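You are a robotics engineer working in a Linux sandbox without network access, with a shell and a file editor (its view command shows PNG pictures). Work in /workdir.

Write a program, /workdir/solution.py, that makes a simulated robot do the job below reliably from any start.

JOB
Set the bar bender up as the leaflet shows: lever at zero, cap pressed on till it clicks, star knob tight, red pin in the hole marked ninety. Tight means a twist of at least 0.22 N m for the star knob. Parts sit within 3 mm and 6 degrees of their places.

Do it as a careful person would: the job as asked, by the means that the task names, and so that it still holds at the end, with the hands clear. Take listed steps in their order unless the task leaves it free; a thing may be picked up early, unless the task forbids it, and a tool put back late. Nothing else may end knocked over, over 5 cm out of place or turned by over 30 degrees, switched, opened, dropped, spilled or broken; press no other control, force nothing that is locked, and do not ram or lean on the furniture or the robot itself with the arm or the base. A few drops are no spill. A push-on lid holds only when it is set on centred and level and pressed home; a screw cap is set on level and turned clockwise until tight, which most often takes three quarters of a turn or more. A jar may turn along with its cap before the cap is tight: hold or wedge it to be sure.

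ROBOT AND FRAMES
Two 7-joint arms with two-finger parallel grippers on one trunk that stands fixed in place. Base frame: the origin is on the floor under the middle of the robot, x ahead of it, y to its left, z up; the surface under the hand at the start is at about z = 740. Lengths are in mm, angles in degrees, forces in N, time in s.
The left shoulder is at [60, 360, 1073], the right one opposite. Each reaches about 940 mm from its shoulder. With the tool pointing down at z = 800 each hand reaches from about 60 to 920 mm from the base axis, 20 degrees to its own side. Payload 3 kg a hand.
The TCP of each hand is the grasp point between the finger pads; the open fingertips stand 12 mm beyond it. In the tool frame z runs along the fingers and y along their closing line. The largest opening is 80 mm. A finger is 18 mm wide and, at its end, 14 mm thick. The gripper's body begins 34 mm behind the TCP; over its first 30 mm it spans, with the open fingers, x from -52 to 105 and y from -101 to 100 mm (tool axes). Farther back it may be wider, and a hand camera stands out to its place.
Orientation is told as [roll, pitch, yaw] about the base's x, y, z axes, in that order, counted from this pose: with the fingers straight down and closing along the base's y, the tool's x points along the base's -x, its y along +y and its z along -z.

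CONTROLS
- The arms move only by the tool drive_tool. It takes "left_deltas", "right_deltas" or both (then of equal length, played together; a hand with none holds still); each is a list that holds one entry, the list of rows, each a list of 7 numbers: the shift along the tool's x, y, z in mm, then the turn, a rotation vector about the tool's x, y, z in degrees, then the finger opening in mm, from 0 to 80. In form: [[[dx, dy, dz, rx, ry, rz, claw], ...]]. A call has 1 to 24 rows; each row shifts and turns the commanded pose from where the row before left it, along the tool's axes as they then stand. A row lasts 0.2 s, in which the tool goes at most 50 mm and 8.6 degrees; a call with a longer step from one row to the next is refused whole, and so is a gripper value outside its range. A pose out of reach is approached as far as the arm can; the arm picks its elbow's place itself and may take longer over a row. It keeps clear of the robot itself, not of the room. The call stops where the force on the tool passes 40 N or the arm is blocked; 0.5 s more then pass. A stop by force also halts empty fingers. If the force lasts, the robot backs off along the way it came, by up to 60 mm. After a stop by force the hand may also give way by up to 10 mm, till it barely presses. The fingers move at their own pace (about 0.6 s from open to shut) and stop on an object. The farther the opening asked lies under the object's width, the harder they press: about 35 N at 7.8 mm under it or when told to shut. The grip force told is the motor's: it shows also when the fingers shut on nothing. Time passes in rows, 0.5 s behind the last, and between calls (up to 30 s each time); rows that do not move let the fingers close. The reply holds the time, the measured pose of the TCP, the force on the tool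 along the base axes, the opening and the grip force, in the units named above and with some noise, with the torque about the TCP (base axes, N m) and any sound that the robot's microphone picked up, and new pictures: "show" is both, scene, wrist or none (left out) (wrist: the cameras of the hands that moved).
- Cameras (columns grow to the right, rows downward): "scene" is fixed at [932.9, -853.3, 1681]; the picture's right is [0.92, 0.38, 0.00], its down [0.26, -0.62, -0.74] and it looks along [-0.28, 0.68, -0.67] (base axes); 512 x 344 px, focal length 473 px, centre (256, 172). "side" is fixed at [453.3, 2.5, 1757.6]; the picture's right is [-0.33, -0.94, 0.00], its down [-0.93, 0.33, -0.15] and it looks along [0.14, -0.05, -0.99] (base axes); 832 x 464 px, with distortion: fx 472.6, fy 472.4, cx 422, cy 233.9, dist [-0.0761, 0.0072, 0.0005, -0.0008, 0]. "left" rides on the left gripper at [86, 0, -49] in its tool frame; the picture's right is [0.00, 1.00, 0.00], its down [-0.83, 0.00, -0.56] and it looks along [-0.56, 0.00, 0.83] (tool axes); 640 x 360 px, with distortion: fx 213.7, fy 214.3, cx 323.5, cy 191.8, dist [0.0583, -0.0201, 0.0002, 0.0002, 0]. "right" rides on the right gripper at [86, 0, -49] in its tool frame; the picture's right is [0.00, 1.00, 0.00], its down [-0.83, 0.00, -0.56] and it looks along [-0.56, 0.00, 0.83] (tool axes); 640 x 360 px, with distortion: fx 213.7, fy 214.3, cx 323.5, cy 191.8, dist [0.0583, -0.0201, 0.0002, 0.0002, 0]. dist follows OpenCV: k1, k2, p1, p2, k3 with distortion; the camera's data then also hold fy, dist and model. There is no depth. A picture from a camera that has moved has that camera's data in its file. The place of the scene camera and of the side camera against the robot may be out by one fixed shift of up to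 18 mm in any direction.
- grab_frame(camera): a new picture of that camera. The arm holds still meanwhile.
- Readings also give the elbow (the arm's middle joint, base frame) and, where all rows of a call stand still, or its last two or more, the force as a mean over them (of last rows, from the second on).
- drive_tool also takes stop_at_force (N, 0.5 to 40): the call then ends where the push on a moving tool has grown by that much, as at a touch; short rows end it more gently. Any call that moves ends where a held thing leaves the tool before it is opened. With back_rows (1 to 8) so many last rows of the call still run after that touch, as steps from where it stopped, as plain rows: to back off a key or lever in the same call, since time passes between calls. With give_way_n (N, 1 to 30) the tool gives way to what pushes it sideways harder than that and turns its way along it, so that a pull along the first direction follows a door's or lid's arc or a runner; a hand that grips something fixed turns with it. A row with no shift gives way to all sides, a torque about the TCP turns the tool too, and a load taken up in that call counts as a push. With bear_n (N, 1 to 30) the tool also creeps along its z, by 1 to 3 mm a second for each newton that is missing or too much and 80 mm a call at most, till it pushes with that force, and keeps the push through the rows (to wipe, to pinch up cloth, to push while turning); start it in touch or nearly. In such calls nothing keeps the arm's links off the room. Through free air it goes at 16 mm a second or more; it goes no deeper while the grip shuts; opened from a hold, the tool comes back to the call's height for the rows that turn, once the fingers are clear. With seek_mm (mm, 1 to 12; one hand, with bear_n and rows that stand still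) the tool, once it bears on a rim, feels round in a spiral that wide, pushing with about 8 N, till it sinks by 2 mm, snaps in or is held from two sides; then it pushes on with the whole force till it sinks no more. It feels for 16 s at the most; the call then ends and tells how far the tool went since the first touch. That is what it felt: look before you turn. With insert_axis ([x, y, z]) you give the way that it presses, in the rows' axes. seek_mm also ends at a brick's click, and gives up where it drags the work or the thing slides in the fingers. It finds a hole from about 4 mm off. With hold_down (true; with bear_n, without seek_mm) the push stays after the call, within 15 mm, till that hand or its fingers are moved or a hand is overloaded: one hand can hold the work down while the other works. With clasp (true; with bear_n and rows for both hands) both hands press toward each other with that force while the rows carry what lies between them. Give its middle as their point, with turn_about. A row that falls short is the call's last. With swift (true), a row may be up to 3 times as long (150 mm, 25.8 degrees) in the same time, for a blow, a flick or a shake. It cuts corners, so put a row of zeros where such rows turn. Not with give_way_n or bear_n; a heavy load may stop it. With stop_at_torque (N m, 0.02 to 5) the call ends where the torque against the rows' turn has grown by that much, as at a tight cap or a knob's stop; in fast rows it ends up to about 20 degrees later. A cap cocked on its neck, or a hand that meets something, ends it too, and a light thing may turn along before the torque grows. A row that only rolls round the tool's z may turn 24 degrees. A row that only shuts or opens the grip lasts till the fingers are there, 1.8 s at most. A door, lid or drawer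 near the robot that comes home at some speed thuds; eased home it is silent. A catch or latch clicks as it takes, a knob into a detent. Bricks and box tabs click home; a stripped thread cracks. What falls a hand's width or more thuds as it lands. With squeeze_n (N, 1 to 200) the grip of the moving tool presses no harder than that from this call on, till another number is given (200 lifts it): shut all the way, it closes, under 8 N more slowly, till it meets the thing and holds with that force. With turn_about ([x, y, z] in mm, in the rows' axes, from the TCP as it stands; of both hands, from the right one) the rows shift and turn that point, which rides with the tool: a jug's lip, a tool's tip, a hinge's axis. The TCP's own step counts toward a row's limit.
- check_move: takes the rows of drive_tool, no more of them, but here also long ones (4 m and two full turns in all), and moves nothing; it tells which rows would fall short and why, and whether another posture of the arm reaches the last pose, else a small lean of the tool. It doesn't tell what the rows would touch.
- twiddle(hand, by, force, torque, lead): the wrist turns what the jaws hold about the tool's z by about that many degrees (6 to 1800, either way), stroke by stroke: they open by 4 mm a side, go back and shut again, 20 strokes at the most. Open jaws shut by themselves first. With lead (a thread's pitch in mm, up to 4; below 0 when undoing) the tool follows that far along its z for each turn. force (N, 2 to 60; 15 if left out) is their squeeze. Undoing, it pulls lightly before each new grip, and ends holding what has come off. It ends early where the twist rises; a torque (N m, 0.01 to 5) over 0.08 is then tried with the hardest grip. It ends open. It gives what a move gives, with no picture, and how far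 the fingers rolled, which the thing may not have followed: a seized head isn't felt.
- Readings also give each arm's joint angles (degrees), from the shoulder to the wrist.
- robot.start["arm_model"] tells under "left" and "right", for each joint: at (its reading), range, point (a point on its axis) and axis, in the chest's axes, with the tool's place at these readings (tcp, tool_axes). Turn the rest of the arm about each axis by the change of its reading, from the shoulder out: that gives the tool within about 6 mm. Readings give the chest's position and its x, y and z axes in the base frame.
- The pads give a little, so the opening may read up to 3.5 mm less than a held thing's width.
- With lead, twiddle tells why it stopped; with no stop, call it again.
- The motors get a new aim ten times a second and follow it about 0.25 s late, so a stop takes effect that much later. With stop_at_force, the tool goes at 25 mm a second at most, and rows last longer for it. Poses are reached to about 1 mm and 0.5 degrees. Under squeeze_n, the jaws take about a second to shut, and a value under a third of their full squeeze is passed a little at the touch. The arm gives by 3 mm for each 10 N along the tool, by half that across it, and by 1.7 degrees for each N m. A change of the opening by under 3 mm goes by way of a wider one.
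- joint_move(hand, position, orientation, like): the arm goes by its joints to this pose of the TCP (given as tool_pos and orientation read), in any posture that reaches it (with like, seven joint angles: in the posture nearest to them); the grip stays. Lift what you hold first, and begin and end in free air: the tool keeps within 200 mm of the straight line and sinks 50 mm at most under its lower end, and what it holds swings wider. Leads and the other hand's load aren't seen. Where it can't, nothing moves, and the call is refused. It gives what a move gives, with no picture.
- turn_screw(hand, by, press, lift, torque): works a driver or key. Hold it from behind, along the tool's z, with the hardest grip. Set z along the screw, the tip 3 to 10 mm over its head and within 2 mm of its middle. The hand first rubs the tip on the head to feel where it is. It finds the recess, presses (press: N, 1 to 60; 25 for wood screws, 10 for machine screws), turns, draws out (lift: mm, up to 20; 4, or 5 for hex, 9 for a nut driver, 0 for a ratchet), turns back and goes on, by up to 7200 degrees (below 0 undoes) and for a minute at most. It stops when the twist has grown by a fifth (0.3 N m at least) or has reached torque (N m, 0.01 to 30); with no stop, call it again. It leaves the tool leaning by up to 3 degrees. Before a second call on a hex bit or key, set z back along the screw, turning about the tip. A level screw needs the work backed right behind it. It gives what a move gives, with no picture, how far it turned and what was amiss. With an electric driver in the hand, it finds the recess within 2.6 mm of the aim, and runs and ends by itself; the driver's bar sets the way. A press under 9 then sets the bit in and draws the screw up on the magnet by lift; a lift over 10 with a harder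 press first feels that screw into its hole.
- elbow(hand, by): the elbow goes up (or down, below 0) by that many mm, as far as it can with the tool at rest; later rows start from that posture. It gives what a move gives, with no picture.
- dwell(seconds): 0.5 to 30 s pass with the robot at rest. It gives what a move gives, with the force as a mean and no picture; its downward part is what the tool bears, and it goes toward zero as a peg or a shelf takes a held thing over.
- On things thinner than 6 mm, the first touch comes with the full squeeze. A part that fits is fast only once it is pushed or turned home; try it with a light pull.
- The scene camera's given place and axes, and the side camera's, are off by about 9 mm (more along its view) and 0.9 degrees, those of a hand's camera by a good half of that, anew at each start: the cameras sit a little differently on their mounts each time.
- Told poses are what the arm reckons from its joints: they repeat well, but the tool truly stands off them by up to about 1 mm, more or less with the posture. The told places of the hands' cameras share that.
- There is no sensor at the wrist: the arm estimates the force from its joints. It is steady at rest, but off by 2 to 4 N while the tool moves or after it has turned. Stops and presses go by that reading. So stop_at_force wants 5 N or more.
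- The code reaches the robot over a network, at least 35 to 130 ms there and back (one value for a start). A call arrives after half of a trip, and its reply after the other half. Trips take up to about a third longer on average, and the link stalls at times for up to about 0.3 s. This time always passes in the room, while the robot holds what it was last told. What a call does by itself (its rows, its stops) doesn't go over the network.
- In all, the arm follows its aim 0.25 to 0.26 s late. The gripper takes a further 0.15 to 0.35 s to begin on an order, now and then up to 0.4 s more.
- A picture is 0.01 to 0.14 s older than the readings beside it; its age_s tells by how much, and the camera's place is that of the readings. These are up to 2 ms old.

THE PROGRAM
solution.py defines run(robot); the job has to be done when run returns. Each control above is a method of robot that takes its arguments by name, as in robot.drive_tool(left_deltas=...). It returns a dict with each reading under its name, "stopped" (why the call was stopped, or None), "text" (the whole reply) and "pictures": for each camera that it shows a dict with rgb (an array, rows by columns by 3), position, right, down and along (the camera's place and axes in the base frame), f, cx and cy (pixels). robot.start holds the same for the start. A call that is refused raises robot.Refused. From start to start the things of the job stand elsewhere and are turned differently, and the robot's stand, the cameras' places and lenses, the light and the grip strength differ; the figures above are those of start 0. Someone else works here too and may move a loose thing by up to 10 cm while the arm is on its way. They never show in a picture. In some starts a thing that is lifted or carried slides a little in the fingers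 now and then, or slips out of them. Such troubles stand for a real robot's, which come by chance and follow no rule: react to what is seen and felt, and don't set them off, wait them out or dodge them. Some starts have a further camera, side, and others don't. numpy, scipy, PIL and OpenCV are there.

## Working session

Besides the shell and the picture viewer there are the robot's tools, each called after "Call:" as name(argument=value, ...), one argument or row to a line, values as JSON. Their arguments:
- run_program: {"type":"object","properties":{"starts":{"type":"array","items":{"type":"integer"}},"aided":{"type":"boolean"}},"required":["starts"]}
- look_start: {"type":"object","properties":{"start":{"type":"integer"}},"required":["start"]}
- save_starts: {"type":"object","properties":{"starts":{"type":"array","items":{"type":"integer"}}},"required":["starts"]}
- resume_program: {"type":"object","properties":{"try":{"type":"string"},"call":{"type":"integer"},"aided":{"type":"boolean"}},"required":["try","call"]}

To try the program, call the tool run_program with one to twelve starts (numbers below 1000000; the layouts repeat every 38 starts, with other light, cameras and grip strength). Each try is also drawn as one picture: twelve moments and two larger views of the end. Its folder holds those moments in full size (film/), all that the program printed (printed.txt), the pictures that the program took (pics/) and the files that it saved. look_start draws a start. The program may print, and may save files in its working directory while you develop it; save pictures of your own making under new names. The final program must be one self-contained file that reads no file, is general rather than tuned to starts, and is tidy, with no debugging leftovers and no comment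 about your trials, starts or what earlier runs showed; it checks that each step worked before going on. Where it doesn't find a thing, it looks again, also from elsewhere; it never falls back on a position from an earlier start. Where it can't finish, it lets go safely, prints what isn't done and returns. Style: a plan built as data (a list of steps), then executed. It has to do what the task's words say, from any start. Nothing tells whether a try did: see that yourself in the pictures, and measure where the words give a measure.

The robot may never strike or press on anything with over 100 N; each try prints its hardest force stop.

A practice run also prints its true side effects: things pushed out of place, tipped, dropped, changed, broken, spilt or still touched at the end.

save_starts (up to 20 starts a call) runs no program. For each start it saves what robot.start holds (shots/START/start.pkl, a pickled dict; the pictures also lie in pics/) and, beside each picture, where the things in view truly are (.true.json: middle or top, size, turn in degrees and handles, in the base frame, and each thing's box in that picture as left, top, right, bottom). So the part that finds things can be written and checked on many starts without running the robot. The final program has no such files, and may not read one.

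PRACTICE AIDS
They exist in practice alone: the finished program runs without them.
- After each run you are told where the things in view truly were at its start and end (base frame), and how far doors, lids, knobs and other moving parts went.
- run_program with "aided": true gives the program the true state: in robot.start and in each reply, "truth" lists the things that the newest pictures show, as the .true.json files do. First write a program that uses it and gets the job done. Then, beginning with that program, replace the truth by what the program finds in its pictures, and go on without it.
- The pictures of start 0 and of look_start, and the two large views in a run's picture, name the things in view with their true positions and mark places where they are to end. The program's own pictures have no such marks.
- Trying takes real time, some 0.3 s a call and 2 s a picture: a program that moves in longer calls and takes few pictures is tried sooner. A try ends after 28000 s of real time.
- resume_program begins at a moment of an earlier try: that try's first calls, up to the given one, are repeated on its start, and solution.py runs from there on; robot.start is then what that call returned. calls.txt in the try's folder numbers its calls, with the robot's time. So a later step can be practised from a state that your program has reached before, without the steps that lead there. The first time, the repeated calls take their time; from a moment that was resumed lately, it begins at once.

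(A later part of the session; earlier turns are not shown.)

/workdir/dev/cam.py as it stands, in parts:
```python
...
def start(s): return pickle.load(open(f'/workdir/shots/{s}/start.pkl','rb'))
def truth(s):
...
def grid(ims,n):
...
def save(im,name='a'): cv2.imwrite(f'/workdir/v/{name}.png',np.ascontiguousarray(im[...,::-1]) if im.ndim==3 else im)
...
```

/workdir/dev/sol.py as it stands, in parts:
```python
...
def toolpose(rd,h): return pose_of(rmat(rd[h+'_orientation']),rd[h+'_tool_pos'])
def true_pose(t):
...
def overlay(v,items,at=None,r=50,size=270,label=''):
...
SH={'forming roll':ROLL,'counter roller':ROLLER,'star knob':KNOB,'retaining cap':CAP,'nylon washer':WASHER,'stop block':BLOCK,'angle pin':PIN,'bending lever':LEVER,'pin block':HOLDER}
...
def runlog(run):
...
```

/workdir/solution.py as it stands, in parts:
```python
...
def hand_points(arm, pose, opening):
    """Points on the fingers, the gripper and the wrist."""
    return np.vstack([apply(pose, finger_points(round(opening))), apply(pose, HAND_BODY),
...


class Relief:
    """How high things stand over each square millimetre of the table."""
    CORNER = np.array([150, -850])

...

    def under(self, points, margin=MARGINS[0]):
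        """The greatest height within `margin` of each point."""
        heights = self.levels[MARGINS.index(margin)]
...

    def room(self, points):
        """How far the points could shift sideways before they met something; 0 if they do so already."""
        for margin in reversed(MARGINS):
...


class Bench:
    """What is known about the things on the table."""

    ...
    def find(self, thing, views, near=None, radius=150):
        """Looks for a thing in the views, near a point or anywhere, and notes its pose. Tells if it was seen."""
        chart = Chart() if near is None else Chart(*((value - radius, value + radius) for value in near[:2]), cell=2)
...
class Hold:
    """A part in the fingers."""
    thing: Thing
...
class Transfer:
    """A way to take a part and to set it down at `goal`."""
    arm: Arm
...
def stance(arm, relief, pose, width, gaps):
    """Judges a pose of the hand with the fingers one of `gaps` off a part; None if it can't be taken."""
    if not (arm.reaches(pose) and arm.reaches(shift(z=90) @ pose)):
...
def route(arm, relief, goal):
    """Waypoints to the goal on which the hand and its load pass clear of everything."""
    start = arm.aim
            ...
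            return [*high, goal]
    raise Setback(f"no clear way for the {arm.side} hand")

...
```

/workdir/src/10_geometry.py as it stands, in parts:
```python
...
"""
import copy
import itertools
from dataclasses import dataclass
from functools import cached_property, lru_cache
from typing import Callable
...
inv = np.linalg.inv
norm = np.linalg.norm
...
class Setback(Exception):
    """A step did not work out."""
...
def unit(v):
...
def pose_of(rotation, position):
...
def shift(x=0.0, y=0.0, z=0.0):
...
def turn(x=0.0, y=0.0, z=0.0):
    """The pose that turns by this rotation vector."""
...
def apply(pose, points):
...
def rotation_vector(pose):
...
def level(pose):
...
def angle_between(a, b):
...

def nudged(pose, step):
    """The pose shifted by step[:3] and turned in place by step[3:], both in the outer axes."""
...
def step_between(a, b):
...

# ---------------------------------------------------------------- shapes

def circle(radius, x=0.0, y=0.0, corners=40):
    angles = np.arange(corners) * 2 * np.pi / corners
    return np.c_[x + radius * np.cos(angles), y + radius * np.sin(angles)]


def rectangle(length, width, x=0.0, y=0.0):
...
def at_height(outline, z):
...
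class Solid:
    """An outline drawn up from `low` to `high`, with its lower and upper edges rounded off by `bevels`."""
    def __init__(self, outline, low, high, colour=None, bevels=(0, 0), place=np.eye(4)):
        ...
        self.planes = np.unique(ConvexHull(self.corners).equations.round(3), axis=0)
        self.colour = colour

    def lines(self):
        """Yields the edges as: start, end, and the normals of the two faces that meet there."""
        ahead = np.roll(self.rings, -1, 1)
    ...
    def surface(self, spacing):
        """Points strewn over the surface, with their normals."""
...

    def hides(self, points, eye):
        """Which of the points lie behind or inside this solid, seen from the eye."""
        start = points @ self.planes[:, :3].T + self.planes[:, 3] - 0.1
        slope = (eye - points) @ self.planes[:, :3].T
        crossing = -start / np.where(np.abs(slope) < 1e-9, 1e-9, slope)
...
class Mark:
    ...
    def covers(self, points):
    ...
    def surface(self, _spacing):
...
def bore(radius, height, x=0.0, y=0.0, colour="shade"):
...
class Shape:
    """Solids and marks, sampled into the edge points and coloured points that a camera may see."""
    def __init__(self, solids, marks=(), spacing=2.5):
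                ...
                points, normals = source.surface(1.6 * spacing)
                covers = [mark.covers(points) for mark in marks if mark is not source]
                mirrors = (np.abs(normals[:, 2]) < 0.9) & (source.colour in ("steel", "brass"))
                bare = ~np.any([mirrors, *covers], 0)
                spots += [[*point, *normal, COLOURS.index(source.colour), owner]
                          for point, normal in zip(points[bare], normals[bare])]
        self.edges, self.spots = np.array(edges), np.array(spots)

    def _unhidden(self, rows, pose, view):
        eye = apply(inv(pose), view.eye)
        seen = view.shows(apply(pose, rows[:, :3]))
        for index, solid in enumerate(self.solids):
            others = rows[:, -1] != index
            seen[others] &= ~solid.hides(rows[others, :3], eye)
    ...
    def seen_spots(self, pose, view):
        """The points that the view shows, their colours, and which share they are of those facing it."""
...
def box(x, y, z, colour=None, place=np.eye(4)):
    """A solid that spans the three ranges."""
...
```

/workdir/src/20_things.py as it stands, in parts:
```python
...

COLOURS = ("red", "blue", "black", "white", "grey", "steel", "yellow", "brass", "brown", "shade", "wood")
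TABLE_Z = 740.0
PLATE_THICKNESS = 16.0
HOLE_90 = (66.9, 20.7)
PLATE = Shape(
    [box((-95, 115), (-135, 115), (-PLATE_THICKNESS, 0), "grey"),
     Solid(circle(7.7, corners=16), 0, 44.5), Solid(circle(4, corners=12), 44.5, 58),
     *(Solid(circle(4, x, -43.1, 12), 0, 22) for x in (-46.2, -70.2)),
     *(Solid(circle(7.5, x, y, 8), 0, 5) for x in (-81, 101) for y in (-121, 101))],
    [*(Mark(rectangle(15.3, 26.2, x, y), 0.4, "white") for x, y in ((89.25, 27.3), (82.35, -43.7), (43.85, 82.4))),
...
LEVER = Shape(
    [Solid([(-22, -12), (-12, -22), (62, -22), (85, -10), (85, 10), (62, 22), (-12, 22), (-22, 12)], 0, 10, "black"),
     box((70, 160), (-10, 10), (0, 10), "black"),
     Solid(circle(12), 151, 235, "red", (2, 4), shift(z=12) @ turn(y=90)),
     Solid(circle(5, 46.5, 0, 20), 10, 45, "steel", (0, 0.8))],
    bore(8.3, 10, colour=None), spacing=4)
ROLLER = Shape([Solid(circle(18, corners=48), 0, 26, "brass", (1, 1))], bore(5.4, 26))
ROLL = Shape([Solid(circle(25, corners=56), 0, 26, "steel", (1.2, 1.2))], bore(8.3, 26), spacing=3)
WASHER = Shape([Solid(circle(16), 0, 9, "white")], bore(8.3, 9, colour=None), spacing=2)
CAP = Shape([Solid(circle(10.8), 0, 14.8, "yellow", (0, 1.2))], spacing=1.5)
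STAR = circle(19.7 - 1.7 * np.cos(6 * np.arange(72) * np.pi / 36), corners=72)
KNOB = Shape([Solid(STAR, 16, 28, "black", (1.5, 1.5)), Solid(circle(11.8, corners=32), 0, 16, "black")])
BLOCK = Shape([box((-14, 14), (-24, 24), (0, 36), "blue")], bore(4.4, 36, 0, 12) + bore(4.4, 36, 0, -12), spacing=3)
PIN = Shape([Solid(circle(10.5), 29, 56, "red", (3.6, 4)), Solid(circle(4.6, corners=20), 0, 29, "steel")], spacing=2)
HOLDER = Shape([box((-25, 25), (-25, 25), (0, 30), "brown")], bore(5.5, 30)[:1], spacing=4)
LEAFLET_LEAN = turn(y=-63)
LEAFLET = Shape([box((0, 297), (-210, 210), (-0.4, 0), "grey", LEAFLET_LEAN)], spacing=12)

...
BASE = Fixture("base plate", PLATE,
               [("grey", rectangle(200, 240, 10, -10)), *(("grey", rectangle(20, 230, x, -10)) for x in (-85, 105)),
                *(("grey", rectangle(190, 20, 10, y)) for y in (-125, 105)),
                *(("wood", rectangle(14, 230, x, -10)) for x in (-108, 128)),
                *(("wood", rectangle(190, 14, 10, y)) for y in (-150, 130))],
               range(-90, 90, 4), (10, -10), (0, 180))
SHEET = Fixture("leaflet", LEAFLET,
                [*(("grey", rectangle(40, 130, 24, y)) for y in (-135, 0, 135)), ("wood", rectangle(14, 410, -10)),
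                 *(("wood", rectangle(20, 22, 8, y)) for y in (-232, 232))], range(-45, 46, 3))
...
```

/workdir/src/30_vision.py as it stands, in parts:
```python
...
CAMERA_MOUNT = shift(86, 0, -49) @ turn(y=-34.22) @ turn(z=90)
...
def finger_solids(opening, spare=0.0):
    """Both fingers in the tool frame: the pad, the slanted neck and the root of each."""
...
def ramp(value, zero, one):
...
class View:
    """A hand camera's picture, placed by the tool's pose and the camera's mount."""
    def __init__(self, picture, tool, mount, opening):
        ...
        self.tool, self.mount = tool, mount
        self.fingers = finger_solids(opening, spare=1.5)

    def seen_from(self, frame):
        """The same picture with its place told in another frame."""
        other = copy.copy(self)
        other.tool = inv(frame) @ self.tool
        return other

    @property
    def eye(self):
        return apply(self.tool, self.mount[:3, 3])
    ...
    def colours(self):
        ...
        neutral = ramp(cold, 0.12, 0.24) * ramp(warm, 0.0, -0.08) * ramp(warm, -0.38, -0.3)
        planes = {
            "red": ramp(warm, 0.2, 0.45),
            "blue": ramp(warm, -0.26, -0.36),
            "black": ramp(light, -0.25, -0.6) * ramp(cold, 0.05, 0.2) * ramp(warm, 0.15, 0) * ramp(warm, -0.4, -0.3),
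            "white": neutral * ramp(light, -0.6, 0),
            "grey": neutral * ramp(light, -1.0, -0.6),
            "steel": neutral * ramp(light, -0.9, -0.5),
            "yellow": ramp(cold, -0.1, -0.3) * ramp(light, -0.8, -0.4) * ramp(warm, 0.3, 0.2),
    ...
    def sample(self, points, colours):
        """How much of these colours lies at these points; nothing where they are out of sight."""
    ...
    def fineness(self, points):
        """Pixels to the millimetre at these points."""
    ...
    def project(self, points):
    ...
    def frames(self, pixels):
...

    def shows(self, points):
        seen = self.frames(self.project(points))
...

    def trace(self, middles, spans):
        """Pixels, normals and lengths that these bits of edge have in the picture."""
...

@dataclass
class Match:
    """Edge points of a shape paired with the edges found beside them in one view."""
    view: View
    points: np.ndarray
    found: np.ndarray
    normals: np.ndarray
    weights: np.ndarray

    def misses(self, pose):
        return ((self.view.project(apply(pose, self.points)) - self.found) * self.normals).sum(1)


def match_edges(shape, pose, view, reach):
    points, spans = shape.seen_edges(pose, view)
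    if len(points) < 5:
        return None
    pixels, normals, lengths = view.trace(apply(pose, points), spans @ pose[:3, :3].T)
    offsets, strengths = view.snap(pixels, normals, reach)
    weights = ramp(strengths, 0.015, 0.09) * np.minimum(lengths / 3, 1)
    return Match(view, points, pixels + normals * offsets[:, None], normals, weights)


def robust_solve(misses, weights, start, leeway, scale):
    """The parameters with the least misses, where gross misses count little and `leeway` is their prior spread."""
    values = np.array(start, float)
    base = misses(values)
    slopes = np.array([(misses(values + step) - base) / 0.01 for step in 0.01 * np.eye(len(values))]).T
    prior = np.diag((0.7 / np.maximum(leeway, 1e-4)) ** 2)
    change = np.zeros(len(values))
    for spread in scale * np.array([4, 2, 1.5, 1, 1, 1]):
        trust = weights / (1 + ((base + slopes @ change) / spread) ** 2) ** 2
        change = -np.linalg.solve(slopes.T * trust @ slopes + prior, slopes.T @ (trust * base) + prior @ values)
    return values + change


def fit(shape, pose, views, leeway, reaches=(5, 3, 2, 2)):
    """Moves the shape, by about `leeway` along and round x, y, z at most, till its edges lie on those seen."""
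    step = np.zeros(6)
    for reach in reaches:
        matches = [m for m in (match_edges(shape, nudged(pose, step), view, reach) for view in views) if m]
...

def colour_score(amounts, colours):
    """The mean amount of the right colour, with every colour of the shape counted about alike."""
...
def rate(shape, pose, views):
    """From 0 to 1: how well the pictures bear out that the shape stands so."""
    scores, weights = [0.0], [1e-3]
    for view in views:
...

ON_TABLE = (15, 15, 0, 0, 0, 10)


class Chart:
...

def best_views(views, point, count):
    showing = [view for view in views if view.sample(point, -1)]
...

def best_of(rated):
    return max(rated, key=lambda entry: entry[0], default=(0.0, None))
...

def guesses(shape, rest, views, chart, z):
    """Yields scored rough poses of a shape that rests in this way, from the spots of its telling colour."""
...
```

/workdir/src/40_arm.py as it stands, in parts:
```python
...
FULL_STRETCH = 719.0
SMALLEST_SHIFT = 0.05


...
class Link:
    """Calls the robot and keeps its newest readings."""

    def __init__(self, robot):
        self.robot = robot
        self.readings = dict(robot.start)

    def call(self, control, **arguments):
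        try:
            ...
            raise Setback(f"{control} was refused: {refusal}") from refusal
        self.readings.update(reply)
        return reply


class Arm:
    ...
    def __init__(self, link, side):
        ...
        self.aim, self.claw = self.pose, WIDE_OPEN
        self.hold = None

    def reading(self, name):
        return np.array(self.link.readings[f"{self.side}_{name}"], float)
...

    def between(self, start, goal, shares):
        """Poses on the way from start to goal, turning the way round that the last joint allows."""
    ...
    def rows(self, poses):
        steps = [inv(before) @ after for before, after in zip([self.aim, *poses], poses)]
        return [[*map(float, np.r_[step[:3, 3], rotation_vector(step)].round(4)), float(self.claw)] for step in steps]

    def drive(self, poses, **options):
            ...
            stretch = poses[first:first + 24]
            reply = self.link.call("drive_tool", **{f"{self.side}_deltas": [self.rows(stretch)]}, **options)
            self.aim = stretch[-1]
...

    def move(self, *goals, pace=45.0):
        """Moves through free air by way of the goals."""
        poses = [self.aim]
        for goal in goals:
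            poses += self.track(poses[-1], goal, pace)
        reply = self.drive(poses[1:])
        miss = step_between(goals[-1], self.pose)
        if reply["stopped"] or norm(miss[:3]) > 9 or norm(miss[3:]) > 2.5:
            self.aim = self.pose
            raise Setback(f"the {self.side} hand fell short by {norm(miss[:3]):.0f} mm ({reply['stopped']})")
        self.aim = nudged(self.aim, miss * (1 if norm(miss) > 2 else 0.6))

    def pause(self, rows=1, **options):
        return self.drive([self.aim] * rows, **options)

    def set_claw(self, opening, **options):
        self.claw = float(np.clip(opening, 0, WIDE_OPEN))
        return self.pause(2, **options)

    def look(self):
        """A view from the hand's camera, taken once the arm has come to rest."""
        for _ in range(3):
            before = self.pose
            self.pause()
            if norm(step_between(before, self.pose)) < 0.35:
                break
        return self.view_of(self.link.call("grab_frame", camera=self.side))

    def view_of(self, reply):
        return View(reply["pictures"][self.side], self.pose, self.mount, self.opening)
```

View /workdir/v/a.png

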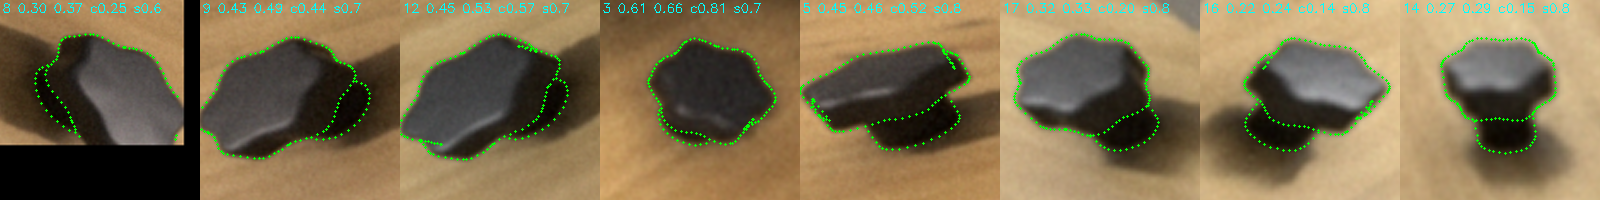

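```bash
cd /workdir/dev; python3 - <<'E'
from sol import *
s=start(0)
print(s['arm_model']['left']['range'],s['arm_model']['right']['range'],s['arm_model']['left']['at'])
for k in range(20):
    T=truth(k); pb=np.array(T['pin block']['centre'][:2]); post=pb-(50,-350)
    print(k,post,[(n,(np.array(t['centre'][:2])-post).tolist()) for n,t in T.items() if n!='bending lever' and abs(t['centre'][0]-post[0])<70 and -290<t['centre'][1]-post[1]<0])
L=runlog(10)
ims=[]
for i in (29,30,31,32,33,34,35,8,9,10,5,6):
    v=L['V'](i);n='angle pin' if i>20 else 'nylon washer' if i>7 else 'forming roll';P=true_pose(v.e['truth'][n]);P=fit(SH[n],P,[v],(3,3,.5,0,0,0))
    ims.append(overlay(v,[(SH[n],P)],at=apply(P,(0,0,30 if i>20 else 10)),r=35,size=266,label=f'{i} {rate(SH[n],P,[v]):.2f}'))
save(grid(ims,6))
E
grep -h -i "short" ../runs/004*/printed.txt | head -3 | cut -c1-700
```

```text
[[-164.0, 164.0], [-99.0, 99.0], [-164.0, 164.0], [6.0, 174.0], [-164.0, 164.0], [-33.0, 179.0], [-209.0, 119.0]] [[-164.0, 164.0], [-99.0, 99.0], [-164.0, 164.0], [6.0, 174.0], [-164.0, 164.0], [-33.0, 179.0], [-209.0, 119.0]] [2.9, -6.15, 3.26, 125.65, 0.4, 60.5, 5.98]
{'stopped': None, 'text': 'left hand would fall short: row 2 (row 2: the arm is stretched; short by 140.0 mm and 0.0 degrees; no clear posture reaches the last pose from here)', 'left hand would fall short': 'row 2 (row 2: the arm is stretched; short by 140.0 mm and 0.0 degrees; no clear posture reaches the last pose from here)', 'pictures': {}}
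{'stopped': None, 'text': 'left hand would fall short: row 1 (row 1: joint 7 at its end (1 is at the shoulder); short by 0.0 mm and 35.0 degrees; another posture of the arm reaches the last pose)', 'left hand would fall short': 'row 1 (row 1: joint 7 at its end (1 is at the shoulder); short by 0.0 mm and 35.0 degrees; another posture of the arm reaches the last pose)', 'pictures': {}}Traceback (most recent call last):
  File "<stdin>", line 5, in <module>
KeyError: 'pin block'
```

View /workdir/v/a.png

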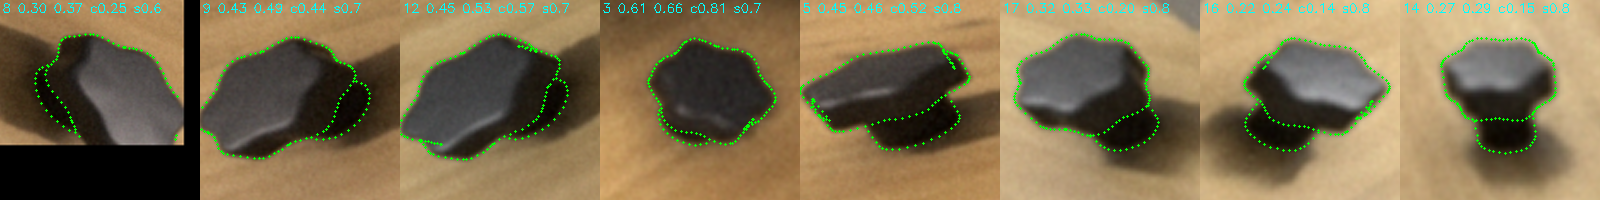

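```bash
cd /workdir/dev; python3 - <<'E'
from sol import *
s=start(0)
print(s['arm_model']['left']['axis'][6],s['arm_model']['right']['axis'][6])
out={}
for k in range(20):
    T=truth(k); s=start(k)
    vs=[View(s['pictures'][h],toolpose(s,h),CAMERA_MOUNT,80) for h in ('left','right')]
    P=best_of(find_fixture(BASE,v,756) for v in vs)[1]; post=np.round((P[:2,3]-(5,30))/50)*50+(5,30)
    out[k]=(post,level(best_of(find_fixture(SHEET,v,740) for v in vs)[1]))
    print(k,post,len(T),[(n,(np.array(t['centre'][:2])-post).tolist()) for n,t in T.items() if n!='bending lever' and abs(t['centre'][0]-post[0])<70 and -290<t['centre'][1]-post[1]<0])
pickle.dump(out,open('fix.pkl','wb'))
L=runlog(10)
ims=[]
for i in (29,30,31,32,33,34,35,8,9,10,5,6):
    v=L['V'](i);n='angle pin' if i>20 else 'nylon washer' if i>7 else 'forming roll';P=true_pose(v.e['truth'][n]);P=fit(SH[n],P,[v],(3,3,.5,0,0,0))
    ims.append(overlay(v,[(SH[n],P)],at=apply(P,(0,0,30 if i>20 else 10)),r=35,size=266,label=f'{i} {rate(SH[n],P,[v]):.2f}'))
save(grid(ims,6))
E
```

```text
[0.0001, -0.0001, 1.0] [-0.0003, -0.0001, -1.0]
0 [705. -20.] 8 []
1 [655.  80.] 10 []
2 [705. -70.] 9 []
3 [655.  30.] 9 []
4 [705.  30.] 9 [('stop block', [29.0, -190.0])]
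5 [755.  30.] 9 []
6 [655.  80.] 9 []
7 [755.  30.] 9 []
8 [655. -20.] 9 []
9 [705.  30.] 9 []
10 [655. -20.] 9 []
11 [755. 130.] 9 []
12 [655. 130.] 9 [('stop block', [50.0, -281.0])]
13 [755.  30.] 9 []
14 [705. -70.] 9 []
15 [755.  80.] 9 []
16 [655. -70.] 10 []
17 [655.  80.] 9 [('counter roller', [-25.0, -165.0])]
18 [705.  80.] 9 []
19 [655. -20.] 9 []
```

View /workdir/v/a.png

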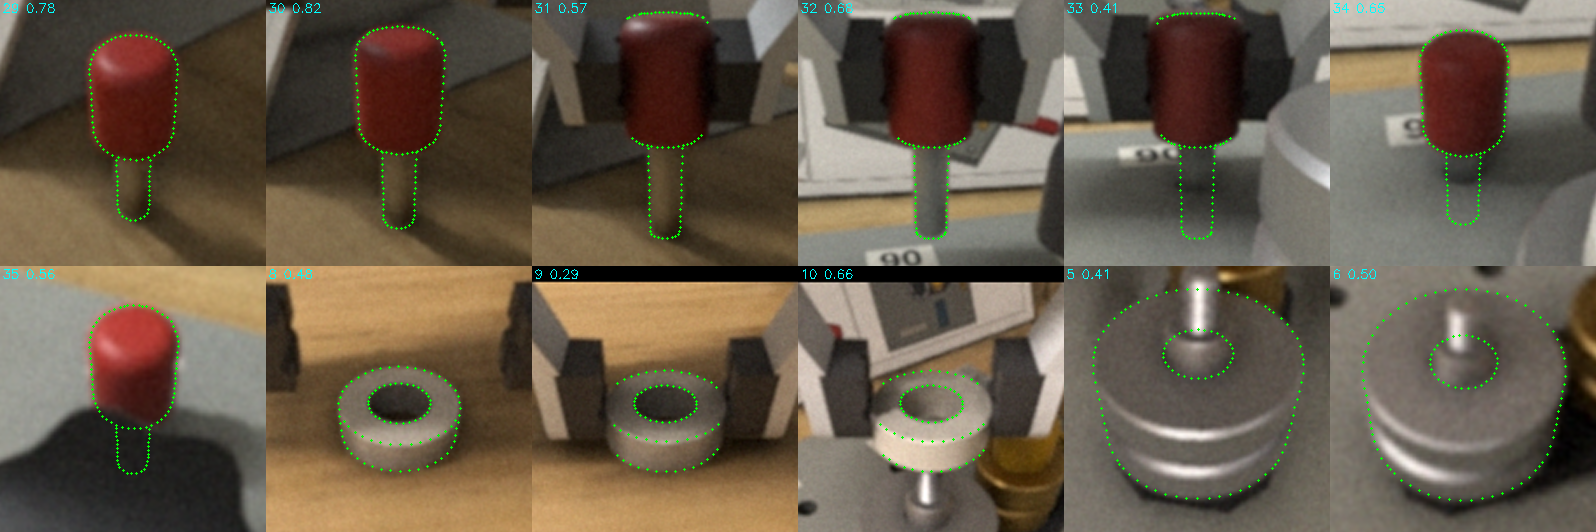

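```bash
cd /workdir; cp -r src dev/src_v1; python3 - <<'E'
p='src/10_geometry.py';s=open(p).read()
s=s.replace("import copy\nimport itertools\nfrom dataclasses import dataclass\n","import itertools\nfrom dataclasses import dataclass, replace\n")
s=s.replace('''def nudged(pose, step):''','''def tilt_of(pose):
    return angle_between(pose[:3, 2], Z)


def nudged(pose, step):''')
s=s.replace('''        self.colour = colour

    def lines(self):
        """Yields the edges''','''        self.middle = self.corners.mean(0)
        self.radius = norm(self.corners - self.middle, axis=1).max()
        self.colour = colour

    def lines(self):
        """Yields the edges''')
s=s.replace('''    def hides(self, points, eye):
        """Which of the points lie behind or inside this solid, seen from the eye."""
        start = points @ self.planes[:, :3].T + self.planes[:, 3] - 0.1
''','''    def hides(self, points, eye, skin=0.1):
        """Which of the points lie behind or inside this solid, grown by `skin`, seen from the eye."""
        start = points @ self.planes[:, :3].T + self.planes[:, 3] - skin
''')
s=s.replace('''                covers = [mark.covers(points) for mark in marks if mark is not source]
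                mirrors = (np.abs(normals[:, 2]) < 0.9) & (source.colour in ("steel", "brass"))
                bare = ~np.any([mirrors, *covers], 0)
                spots += [[*point, *normal, COLOURS.index(source.colour), owner]
                          for point, normal in zip(points[bare], normals[bare])]
''','''                colours = np.where(np.abs(normals[:, 2]) < 0.9, SIDE_COLOURS.get(source.colour, source.colour),
                                   source.colour)
                bare = ~np.any([colours == "", *(mark.covers(points) for mark in marks if mark is not source)], 0)
                spots += [[*point, *normal, COLOURS.index(colour), owner]
                          for point, normal, colour in zip(points[bare], normals[bare], colours[bare])]
''')
s=s.replace("seen = view.shows(apply(pose, rows[:, :3]))","seen = view.shows(apply(pose, rows[:, :3]), self)")
s=s.replace('''# ---------------------------------------------------------------- shapes
''','''# ---------------------------------------------------------------- shapes

COLOURS = ("red", "blue", "black", "dark", "white", "grey", "pale", "yellow", "brass", "brown", "shade", "wood")
SIDE_COLOURS = {"pale": "", "brass": "", "black": "dark"}  # shiny sides mirror what is round them

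''')
s=s.replace('''        self.edges, self.spots = np.array(edges), np.array(spots)
''','''        self.edges, self.spots = np.array(edges), np.array(spots)

    def heights(self, pose):
        """The lowest and the highest z of the shape in this pose."""
        heights = apply(pose, self.corners)[:, 2]
        return heights.min(), heights.max()
''')
open(p,'w').write(s)

p='src/20_things.py';s=open(p).read()
s=s.replace('''COLOURS = ("red", "blue", "black", "white", "grey", "steel", "yellow", "brass", "brown", "shade", "wood")\n''','')
s=s.replace('"steel"','"pale"').replace('Solid(circle(16), 0, 9, "white")','Solid(circle(16), 0, 9, "pale")')
s=s.replace('''(-0.4, 0), "grey", LEAFLET_LEAN)], spacing=12)''','''(-0.4, 0), "grey", LEAFLET_LEAN),
                 box((0, 297), (-210, 210), (-8, -1), place=LEAFLET_LEAN)], spacing=12)''')
s=s[:s.index('@dataclass\nclass Rest')]+'''@dataclass
class Rest:
    """A way to lie on the table, and a spot of the thing, of this colour and radius, that shows then."""
    attitude: np.ndarray
    cue: tuple
    colour: str
    size: float
    yaws: range = range(1)
    slide: tuple = ()


@dataclass(eq=False)
class Thing:
    """A loose thing. A part of the bender also tells how it is held and where it belongs."""
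    name: str
    shape: Shape
    rests: list                 # upright first, then as it may lie after a fall
    pinch: tuple = None         # where the middle of the pads goes
    grips: tuple = ()           # the hand's yaws against the part, each with the width between the pads
    seat: np.ndarray = None     # its pose on its carrier
    carrier: "Thing" = None     # the plate, if none is named
    alike: range = range(1)     # turns that leave it as good as the same
    entry: float = 0.0          # height over its seat at which the close fit begins
    proud: float = 0.0          # height over its seat at which it rests till it is pressed or screwed home
    seek: float = 4.0           # how widely it may be rubbed round to find the fit
    steady: float = 45.0        # greatest tilt from which it settles upright

    def resting(self, attitude):
        return shift(z=-self.shape.heights(attitude)[0]) @ attitude


UPRIGHT, ON_ITS_SIDE, UPSIDE_DOWN = np.eye(4), turn(y=90), turn(y=180)
ROUND = range(0, 360, 10)
HALF_TURN, FULL_TURN = range(0, 180, 15), range(0, 360, 15)
FACING_THE_ROBOT = range(90, 270, 15)


def grips(yaws, width):
    return tuple((yaw, width) for yaw in yaws)


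BENDING_LEVER = Thing(
    "bending lever", LEVER, [Rest(UPRIGHT, (193, 0, 14), "red", 12, range(0, 360, 5), tuple(range(-40, 41, 8)))],
    (46.5, 0, 33), grips((90, 270), 10), turn(z=-90), entry=44.5, seek=0)
LEVER_HANDLE = replace(BENDING_LEVER, pinch=(185, 0, 13), grips=grips((0, 180), 24))
COUNTER_ROLLER = Thing(
    "counter roller", ROLLER,
    [Rest(UPRIGHT, (0, 0, 26), "shade", 5), Rest(ON_ITS_SIDE, (0, 0, 13), "yellow", 14, FACING_THE_ROBOT)],
    (0, 0, 16), grips(ROUND, 36), shift(46.5, 0, 10), BENDING_LEVER, ROUND, entry=35)
RETAINING_CAP = Thing(
    "retaining cap", CAP,
    [Rest(UPRIGHT, (0, 0, 8), "yellow", 11), Rest(UPSIDE_DOWN, (0, 0, 7), "yellow", 11),
     Rest(ON_ITS_SIDE, (0, 0, 7.5), "yellow", 10, FULL_TURN)],
    (0, 0, 9), grips(ROUND, 22), shift(46.5, 0, 36), BENDING_LEVER, ROUND, entry=9, proud=1)
FORMING_ROLL = Thing(
    "forming roll", ROLL,
    [Rest(UPRIGHT, (0, 0, 26), "shade", 8), Rest(ON_ITS_SIDE, (0, 0, 13), "pale", 18, FACING_THE_ROBOT)],
    (0, 0, 17), grips(ROUND, 50), shift(z=10), alike=ROUND, entry=34.5)
NYLON_WASHER = Thing(
    "nylon washer", WASHER,
    [Rest(UPRIGHT, (0, 0, 7), "white", 16), Rest(ON_ITS_SIDE, (0, 0, 4.5), "white", 10, FACING_THE_ROBOT)],
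    (0, 0, 4.5), grips(ROUND, 32), shift(z=36), alike=ROUND, entry=8.5)
STAR_KNOB = Thing(
    "star knob", KNOB,
    [Rest(UPRIGHT, (0, 0, 21), "black", 16, range(0, 60, 10)), Rest(UPSIDE_DOWN, (0, 0, 16), "black", 16, range(0, 60, 10)),
     Rest(ON_ITS_SIDE @ turn(z=30), (0, 0, 17), "black", 16, FULL_TURN),
     Rest(turn(y=63) @ turn(z=30), (0, 0, 17), "black", 16, FULL_TURN)],
    (0, 0, 22), grips(ROUND, 39), shift(z=45), alike=ROUND, entry=13, proud=7.3, steady=28)
STOP_BLOCK = Thing(
    "stop block", BLOCK,
    [Rest(UPRIGHT, (0, 0, 20), "blue", 16, HALF_TURN), Rest(ON_ITS_SIDE, (0, 0, 18), "blue", 16, FACING_THE_ROBOT),
     Rest(ON_ITS_SIDE @ turn(z=90), (0, 0, 18), "blue", 16, FACING_THE_ROBOT)],
    (0, 0, 26), grips((90, 270), 28) + grips((0, 180), 48), shift(-58.2, -43.1) @ turn(z=90),
    alike=range(0, 360, 180), entry=22, steady=30)
ANGLE_PIN = Thing(
    "angle pin", PIN, [Rest(UPRIGHT, (0, 0, 43), "red", 11), Rest(turn(y=84), (0, 0, 43), "red", 11, FULL_TURN)],
    (0, 0, 44), grips(ROUND, 22), shift(*HOLE_90, -PLATE_THICKNESS), alike=ROUND, entry=16, steady=4)
PIN_BLOCK = Thing("pin block", HOLDER, [Rest(UPRIGHT, (0, 0, 30), "shade", 5, range(0, 90, 10))])
THINGS = (BENDING_LEVER, STOP_BLOCK, PIN_BLOCK, FORMING_ROLL, COUNTER_ROLLER, STAR_KNOB, NYLON_WASHER,
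          RETAINING_CAP, ANGLE_PIN)


'''
s=s.replace('''CAP = Shape([Solid(circle(10.8), 0, 14.8, "yellow", (0, 1.2))], spacing=1.5)''','''CAP = Shape([Solid(circle(10.8), 0, 14.8, "yellow", (0, 1.2))], bore(5.5, 0, colour=None)[1:], spacing=1.5)''')
open(p,'w').write(s)

p='src/30_vision.py';s=open(p).read()
a=s.index('    def seen_from');b=s.index('    @property\n    def eye')
s=s[:a]+s[b:]
s=s.replace('''        self.fingers = finger_solids(opening, spare=1.5)
''','''        self.fingers = finger_solids(opening, spare=1.5)
        self.set_scene([])

    def set_scene(self, placed):
        """Takes note of the shapes, each with its pose, that may stand in the way."""
        self.screens = [(None, inv(self.tool), finger, 0.0) for finger in self.fingers]
        self.screens += [(shape, inv(pose), solid, -1.2) for shape, pose in placed for solid in shape.solids]
        self.bounds = np.array([[*apply(inv(frame), solid.middle), solid.radius] for _, frame, solid, _ in self.screens])
''')
s=s.replace('''        planes = {
''','''        dark = ramp(light, -0.55, -1.15)
        planes = {
''')
s=s.replace('''"black": ramp(light, -0.25, -0.6) * ramp(cold, 0.05, 0.2) * ramp(warm, 0.15, 0) * ramp(warm, -0.4, -0.3),''','''"black": np.maximum(dark * ramp(cold, -0.15, 0.1) * ramp(abs(warm), 0.35, 0.25), neutral * ramp(light, 0.5, -0.4)),
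            "dark": dark,''')
s=s.replace('''"steel": neutral * ramp(light, -0.9, -0.5),''','''"pale": neutral * ramp(light, -1.4, -0.9),''')
a=s.index('    def shows(self');b=s.index('    def trace(self')
s=s[:a]+'''    def shows(self, points, owner):
        """Which of these points of a shape are in the picture and hidden by nothing else."""
        seen = self.frames(self.project(points))
        if not seen.any():
            return seen
        middle = points.mean(0)
        sight, offsets = self.eye - middle, self.bounds[:, :3] - middle
        passing = norm(offsets - np.clip(offsets @ sight / (sight @ sight), 0, 1)[:, None] * sight, axis=1)
        for index in np.flatnonzero(passing < self.bounds[:, 3] + norm(points - middle, axis=1).max()):
            shape, frame, solid, skin = self.screens[index]
            if shape is not owner:
                seen &= ~solid.hides(apply(frame, points), apply(frame, self.eye), skin)
        return seen

'''+s[b:]
s=s.replace("def trace(self","def draw(self").replace("view.trace(","view.draw(")
a=s.index('def fit(shape');b=s.index('def colour_score')
s=s[:a]+'''def fit(shape, pose, views, leeway, reaches=(6, 4, 2, 2), frame=np.eye(4)):
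    """Moves the shape, by about `leeway` along and round the frame's axes, till its edges lie on those seen."""
    def moved(by):
        return frame @ nudged(local, by)

    step, local = np.zeros(6), inv(frame) @ pose
    for reach in reaches:
        matches = [m for m in (match_edges(shape, moved(step), view, reach) for view in views) if m]
        if not matches:
            break
        step = robust_solve(lambda by: np.concatenate([m.misses(moved(by)) for m in matches]),
                            np.concatenate([m.weights for m in matches]), step, leeway, 0.5 * reach)
    return moved(step)


'''+s[b:]
s=s.replace("scores, weights = [0.0], [1e-3]","scores, weights = [0.0], [0.01]")
a=s.index('def best_views');b=s.index('def best_of')
s=s[:a]+'''def best_views(views, point, shape, count):
    showing = (view for view in sorted(views, key=lambda view: -view.fineness(point)) if view.shows(point[None], shape)[0])
    return list(itertools.islice(showing, count))


'''+s[b:]
s=s.replace("ON_TABLE = (15, 15, 0, 0, 0, 10)\n","""FLAT = (15, 15, 0, 0, 0, 10)
PROPPED = (15, 15, 8, 12, 12, 12)
SURE = 0.38
""")
a=s.index('def guesses')
s=s[:a]+'''def refit(shape, pose, views, likely=FLAT, possible=PROPPED, frame=np.eye(4)):
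    """The rating and pose after a fit within the likely leeway, or within the possible one if that is clearly better."""
    near = fit(shape, pose, views, likely, frame=frame)
    far = fit(shape, near, views, possible, frame=frame)
    return best_of([(rate(shape, near, views), near), (rate(shape, far, views) - 0.08, far)])


def guesses(thing, rest, views, chart, z):
    """Yields scored rough poses of a thing that rests in this way at height z, from the spots of its telling colour."""
    resting = thing.resting(rest.attitude)
    cue = apply(resting, rest.cue)
    amount, _ = chart.paint(views, rest.colour, z + cue[2])
    blur = 0.6 * rest.size / chart.cell
    spots = cv2.GaussianBlur(amount, (0, 0), blur) - cv2.GaussianBlur(amount, (0, 0), 2 * blur)
    reach = np.linspace(-0.6, 0.6, 7) * rest.size
    offsets = np.array(list(itertools.product(rest.slide or reach, reach, [0.0])))
    for cell in chart.peaks(spots, rest.size, min(40, 360 // len(rest.yaws))):
        place = shift(*chart.points[cell][:2], z)
        options = []
        for view, yaw in itertools.product(best_views(views, apply(place, cue * Z), thing.shape, 2), rest.yaws):
            pose = place @ turn(z=yaw) @ shift(*-cue[:2]) @ resting
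            points, colours, share = thing.shape.seen_spots(pose, view)
            if share > 0.3:
                moves = apply(turn(z=yaw), offsets)
                scores = colour_score(view.sample(apply(pose, points) + moves[:, None], colours), colours)
                scores = scores * share ** 0.2 - 0.001 * norm(moves, axis=1)
                options.append((scores.max() * spots[cell] ** 0.5, shift(*moves[scores.argmax()]) @ pose))
        if options:
            yield best_of(options)


def sightings(thing, rest, views, chart, z):
    """Yields the ratings and poses of the likeliest guesses, fitted to the views that show them best."""
    for _, pose in sorted(guesses(thing, rest, views, chart, z), key=lambda guess: -guess[0])[:10]:
        near = best_views(views, apply(pose, rest.cue), thing.shape, 3)
        pose = fit(thing.shape, pose, near, FLAT)
        yield rate(thing.shape, pose, near), pose


'''
open(p,'w').write(s)

p='src/40_arm.py';s=open(p).read()
s=s.replace("SMALLEST_SHIFT = 0.05\n","")
s=s.replace('''        self.readings = dict(robot.start)
''','''        self.readings = dict(robot.start)
        self.sounds = ""
''').replace('''        self.readings.update(reply)
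''','''        self.readings.update(reply)
        self.sounds += str(reply.get("heard", ""))
''').replace("and keeps its newest readings.","and keeps its newest readings and all that it heard.")
s=s.replace('''        self.hold = None
''','''        self.hold = None
        self.shunned = []
''')
s=s.replace('''    def between(self''','''    def shuns(self, pose):
        """Whether a pose much like this one has been found wanting."""
        return any(norm((pose - other)[:3, 3]) < 15 and norm((pose - other)[:3, :3]) < 0.4 for other in self.shunned)

    def can_visit(self, *goals):
        """Asks the robot whether the hand gets to these poses in turn; shuns the first that it would fall short of."""
        poses = [self.aim]
        for goal in goals:
            poses += self.between(poses[-1], goal, (1 / 3, 2 / 3, 1))
            reply = self.link.call("check_move", **self.rows(poses[1:]))
            if f"row {len(poses) - 1}:" in reply["text"]:
                self.shunned.append(goal)
                return False
        return True

    def between(self''')
s=s.replace('''        return [[*map(float, np.r_[step[:3, 3], rotation_vector(step)].round(4)), float(self.claw)] for step in steps]
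''','''        rows = [[*step[:3, 3], *rotation_vector(step), self.claw] for step in steps]
        return {f"{self.side}_deltas": [np.round(rows, 4).tolist()]}
''').replace('''**{f"{self.side}_deltas": [self.rows(stretch)]}''','**self.rows(stretch)')
a=s.index('    def move(self')
s=s[:a]+'''    def move(self, *goals, pace=45.0):
        """Moves through free air by way of the goals, and allows for the error left in the moves that follow."""
        poses = [self.aim]
        for goal in goals:
            poses += self.track(poses[-1], goal, pace)
        reply = self.drive(poses[1:])
        miss = step_between(goals[-1], self.pose)
        if reply["stopped"] or norm(miss[:3]) > 9 or norm(miss[3:]) > 2.5:
            self.aim = self.pose
            raise Setback(f"the {self.side} hand fell short by {norm(miss[:3]):.0f} mm ({reply['stopped']})")
        self.aim = nudged(self.aim, miss * (1 if norm(miss) > 2 else 0.6))

    def creep(self, goal, force):
        """Goes slowly to the goal, or till it touches something with this force; tells if it got there."""
        return not self.drive(self.track(self.aim, goal, 4, ease=False), stop_at_force=force)["stopped"]

    def pause(self, rows=1, **options):
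        return self.drive([self.aim] * rows, **options)

    def set_claw(self, opening):
        self.claw = min(opening, WIDE_OPEN)
        self.pause(2)

    def unwind(self):
        """Rolls the hand back to the middle of the last joint's range."""
        by = (self.reading("joint angles")[6] + 45) * self.outward
        self.drive([self.aim @ turn(z=angle) for angle in np.linspace(0, by, int(abs(by) / 20) + 2)[1:]])

    def look(self):
        return self.view_of(self.pause(2, show="wrist"))

    def view_of(self, reply):
        return View(reply["pictures"][self.side], self.pose, self.mount, self.opening)


'''
open(p,'w').write(s)
E
cat > src/50_bench.py <<'E'
# ---------------------------------------------------------------- the bench and the room on it

HAND_BODY = np.vstack([solid.surface(5)[0] for solid in (
    box((-22, 22), (-103, 103), (-60, -32)), box((-32, 32), (-105, 105), (-125, -60)),
    box((-54, -25), (-20, 20), (-85, -44)), box((72, 110), (-24, 24), (-85, -45)),
    box((25, 80), (-15, 15), (-100, -68)))])
BALL = unit(np.random.default_rng(0).normal(size=(300, 3)))
MARGINS = (0.5, 1.5, 3, 5, 8, 12, 20)


@lru_cache
def finger_points(opening):
    return np.vstack([np.vstack([solid.surface(2.5)[0], solid.corners]) for solid in finger_solids(opening)])


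@lru_cache
def skin_points(shape):
    return np.vstack([solid.surface(3)[0] for solid in shape.solids])


def hand_points(arm, pose, opening):
    """Points on the fingers, the gripper and the wrist."""
    return np.vstack([apply(pose, finger_points(round(opening))), apply(pose, HAND_BODY),
                      arm.posture(pose)[0] + 75 * BALL])


class Relief:
    """How high things stand over each square millimetre of the table."""
    CORNER = np.array([150, -850])

    def __init__(self, floor, clouds):
        heights = np.full((1150, 1700), floor, np.float32)
        for cloud in sorted(clouds, key=lambda points: points[:, 2].max()):
            outline = cv2.convexHull((cloud[:, :2] - self.CORNER)[:, ::-1].round().astype(np.int32))
            cv2.fillConvexPoly(heights, outline, float(cloud[:, 2].max()))
        self.levels = [cv2.dilate(heights, cv2.getStructuringElement(cv2.MORPH_ELLIPSE, (2 * int(margin) + 1,) * 2))
                       for margin in MARGINS]

    def under(self, points, margin=MARGINS[0]):
        """The greatest height within `margin` of each point."""
        heights = self.levels[MARGINS.index(margin)]
        cells = np.clip((points[..., :2] - self.CORNER).round().astype(int), 0, np.array(heights.shape) - 1)
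        return heights[cells[..., 0], cells[..., 1]]

    def room(self, points):
        """How far the points could shift sideways before they met something; 0 if they do so already."""
        for margin in reversed(MARGINS):
            points = points[points[:, 2] < self.under(points, margin)]
            if not len(points):
                return margin
        return 0


class Bench:
    """What is known about the things on the table."""

    def __init__(self):
        self.plate = self.leaflet = None
        self.poses = {}
        self.last_seen = {}

    @property
    def floor(self):
        return self.plate[2, 3] - PLATE_THICKNESS

    def placed(self):
        return [(PLATE, self.plate), (LEAFLET, self.leaflet), *((t.shape, pose) for t, pose in self.poses.items())]

    def relief(self, *without):
        left_out = [LEAFLET, *(thing.shape for thing in without)]
        clouds = [apply(pose, solid.corners) for shape, pose in self.placed() if shape not in left_out
                  for solid in shape.solids]
        clouds += [apply(self.leaflet, at_height(rectangle(198 - front, 426, (198 + front) / 2), 2 * front + 10))
                   for front in range(-3, 133, 3)]
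        return Relief(self.floor, clouds)

    def forget(self, thing):
        if thing in self.poses:
            self.last_seen[thing] = apply(self.poses.pop(thing), thing.shape.corners.mean(0))

    def seat(self, thing):
        return (self.poses[thing.carrier] if thing.carrier else self.plate) @ thing.seat

    def is_seated(self, thing):
        """Whether the part is known to be down on its post, dowels or hole."""
        if thing not in self.poses:
            return False
        off = inv(self.seat(thing)) @ self.poses[thing]
        askew = thing is STOP_BLOCK and abs(off[0, 1]) > 0.1
        return norm(off[:2, 3]) < 2.5 and -2.5 < off[2, 3] < thing.proud + 2.5 and tilt_of(off) < 5 and not askew

    def in_the_way(self, thing):
        """The parts that lie loose where this one is to go."""
        points = apply(self.seat(thing), skin_points(thing.shape))
        loose = [other for other in self.poses if other is not thing and other.grips and not self.is_seated(other)]
        return [other for other in loose if any(
            solid.distances(apply(inv(self.poses[other]), points)).min() < 6 for solid in other.shape.solids)]

    def free_spots(self, relief):
        """Open places on the table that both hands get to, the best first."""
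        chart = Chart((380, 720), (-440, 440), cell=10)
        free = (relief.under(chart.points, 8) < self.floor + 1).astype(np.uint8)
        clearance = np.minimum(cv2.distanceTransform(free, cv2.DIST_L2, 3) * chart.cell, 110)
        scores = (400 + 2 * clearance - norm(chart.points - (480, 0, 0), axis=-1)) * (clearance > 35)
        return [chart.points[cell] + self.floor * Z for cell in chart.peaks(scores.astype(np.float32), 20, 4)]

    def find(self, thing, views, near=None, fallen=False):
        """Looks for a thing in the views, near a point or anywhere, and notes its pose. Tells if it was seen."""
        chart = Chart() if near is None else Chart(*((value - 220, value + 220) for value in near[:2]), cell=2)
        relief, found = self.relief(thing), []
        for rest, rise in itertools.product(thing.rests, (0, PLATE_THICKNESS)) if fallen else [(thing.rests[0], 0)]:
            heights = relief.under(chart.points) - self.floor
            chart.wanted = (heights > rise - 1) & (heights < 4 * rise + 1)
            found += sightings(thing, rest, views, chart, self.floor + rise)
        likeliest = sorted(found, key=lambda sighting: -sighting[0])[:6 if fallen else 1]
        rating, pose = best_of(
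            refit(thing.shape, pose, best_views(views, apply(pose, thing.rests[0].cue), thing.shape, 3))
            for _, pose in likeliest)
        trace("find", thing.name, rating, pose, fallen, ("truth", thing, pose))
        if rating > SURE:
            self.poses[thing] = pose
        return rating > SURE


# ---------------------------------------------------------------- choosing grasps and ways

LEANS = (0, 10, -10, 20, -20, 30, -30, 40, 48)
TAKING_GAPS, LEAVING_GAPS = (9, 6, 4, 2.5), (4, 2.5)
TIP_CLEARANCE = 2.8


@dataclass
class Hold:
    """A part in the fingers."""
    thing: Thing
    pose: np.ndarray  # in the tool's frame
    width: float


@dataclass
class Stance:
    """A pose of a hand round a part, the opening that its fingers have room for there, and how awkward it is."""
    arm: Arm
    pose: np.ndarray
    width: float
    opening: float
    cost: float


@dataclass
class Transfer:
    """A way to take a part and to set it down at `goal`."""
    take: Stance
    leave: Stance
    goal: np.ndarray
    cost: float


def cheapest(options):
    return min(filter(None, options), key=lambda option: option.cost, default=None)


def stance(arm, relief, pose, width, gaps):
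    """Judges a pose of the hand with the fingers one of `gaps` off a part; None if it can't be taken."""
    if not (arm.reaches(pose) and arm.reaches(shift(z=90) @ pose)) or arm.shuns(pose):
        return None
    _, spare, roll = arm.posture(pose)
    strain = 2 * ramp(spare, 40, 4) + 2 * ramp(abs(roll), 125, 154) + abs(roll - 45 * arm.outward) / 200
    strain += tilt_of(pose @ FINGERS_DOWN) / 8
    options = []
    for gap in gaps:
        opening = min(width + 2 * gap, WIDE_OPEN)
        room = relief.room(hand_points(arm, pose, opening))
        if room:
            options.append(Stance(arm, pose, width, opening, strain + 12 / room + 2 * (gaps[0] / gap - 1)))
        if room == MARGINS[-1]:
            break
    return cheapest(options)


def takes(arm, relief, thing, pose, lean):
    """Yields the stances in which the hand can pinch a part, with the fingertips just clear of its support."""
    for yaw, width in thing.grips:
        closing = (pose @ turn(z=yaw))[:3, 1]
        if abs(closing[2]) < 0.45:
            ahead = unit(np.cross(closing, Z))
            frame = pose_of(np.c_[ahead, closing, np.cross(ahead, closing)], apply(pose, thing.pinch))
            tool = frame @ tool_pose((0, 0, 0), lean=lean) @ shift(z=-3)
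            lowest = apply(tool, finger_points(width + 2 * TAKING_GAPS[0]))[:, 2].min()
            tool = shift(z=max(0, thing.shape.heights(pose)[0] + TIP_CLEARANCE - lowest)) @ tool
            yield from filter(None, [stance(arm, relief, tool, width, TAKING_GAPS)])


def best_transfer(arms, relief, thing, pose, goal):
    """The least awkward way to take a part from its pose to the goal, or None."""
    best = None
    for lean, arm in itertools.product(LEANS, arms):
        if best and best.cost < abs(lean) / 4 + 1.2:
            continue
        leaves = {}
        for take, yaw in itertools.product(takes(arm, relief, thing, pose, lean), thing.alike):
            turned = goal @ turn(z=yaw)
            tool = turned @ inv(pose) @ take.pose
            key = (take.width, (tool[:3] * (100, 100, 100, 1)).round().astype(int).tobytes())
            if key not in leaves:
                leaves[key] = stance(arm, relief, tool, take.width, LEAVING_GAPS)
            if leaves[key]:
                cost = take.cost + leaves[key].cost + norm((tool - take.pose)[:3, 0]) / 3
                best = cheapest([best, Transfer(take, leaves[key], turned, cost)])
    return best


def set_downs(bench, relief, take, hold):
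    """Yields the ways to set a part down on the open table; the more it is righted by that, the less they cost."""
    thing = hold.thing
    righting = np.degrees(np.arctan2(hold.pose[0, 2], -hold.pose[2, 2]))
    leans = {float(np.clip(righting, -most, most)) for most in (0, 20, 28, 35, 42)}
    for (rank, spot), lean, yaw in itertools.product(enumerate(bench.free_spots(relief)), leans, range(0, 360, 30)):
        goal = tool_pose(spot, yaw, lean) @ hold.pose
        goal = shift(z=bench.floor - thing.shape.heights(goal)[0]) @ goal
        leave = stance(take.arm, relief, goal @ inv(hold.pose), hold.width, LEAVING_GAPS)
        points = apply(goal, skin_points(thing.shape))
        if leave and points[:, 0].min() > 350 and relief.room(points + Z) >= 12:
            tilt, heading = tilt_of(goal), angle_between(goal[:3, 2] * (1, 1, 0), -X)
            left_to_do = tilt / 6 if tilt < thing.steady else (30 if tilt < 118 else 60) + heading / 15
            yield Transfer(take, leave, goal, take.cost + leave.cost + rank / 2 + left_to_do)


def best_detour(arms, bench, thing):
    """The best way to bring a part to where, and closer to how, it can be taken for its seat; or None."""
    relief, pose, kinds = bench.relief(thing), bench.poses[thing], {}
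    for lean, arm in itertools.product(LEANS, arms):
        for take in takes(arm, relief, thing, pose, lean):
            kind = (arm, lean, take.width, take.pose[:3, 0] @ pose[:3, 2] > -0.01)
            kinds[kind] = cheapest([kinds.get(kind), take])
    options = [option for take in kinds.values()
               for option in set_downs(bench, relief, take, Hold(thing, inv(take.pose) @ pose, take.width))]
    for option in sorted(options, key=lambda option: option.cost):
        if thing is not BENDING_LEVER or best_transfer(arms, relief, thing, option.goal, bench.seat(thing)):
            return option
    return None


def route(arm, relief, goal):
    """Waypoints to the goal on which the hand and its load pass clear of everything."""
    start = arm.aim
    load = apply(arm.hold.pose, skin_points(arm.hold.thing.shape)) if arm.hold else np.zeros((0, 3))

    def clear(a, b):
        count = int(norm(step_between(a, b) * (1, 1, 1, 3, 3, 3)) / 15) + 2
        return all(arm.posture(pose)[1] > 0 and
                   relief.room(np.vstack([hand_points(arm, pose, arm.opening), apply(pose, load)]) - 9 * Z) >= 8
                   for pose in arm.between(a, b, np.linspace(0, 1, count)))

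    if not arm.hold and min(start[2, 3], goal[2, 3]) > TABLE_Z + 115 and clear(start, goal):
        return [goal]
    lowest = max(start[2, 3], goal[2, 3], TABLE_Z + (100 if arm.hold else 125))
    ways = sorted(itertools.product(range(0, 200, 15), (0, 60, 130, 220)), key=lambda way: 3 * way[0] + way[1])
    for rise, back in ways:
        over_start, over_goal = (shift(z=lowest + rise - pose[2, 3]) @ pose for pose in (start, goal))
        detour = [shift(x=-back) @ pose for pose in arm.between(over_start, over_goal, (0.15, 0.85)) if back]
        high = [over_start, *detour, over_goal]
        if all(clear(a, b) for a, b in zip(high, high[1:])):
            return [*high, goal]
    raise Setback(f"no clear way for the {arm.side} hand")


E
python3 - <<'E'
p='/workdir/src/10_geometry.py';s=open(p).read()
s=s.replace('''    def hides(self, points, eye, skin''','''    def distances(self, points):
        """About how far outside the solid the points are."""
        return (points @ self.planes[:, :3].T + self.planes[:, 3]).max(1)

    def hides(self, points, eye, skin''')
open(p,'w').write(s)
E
```

```text
(no output)
```

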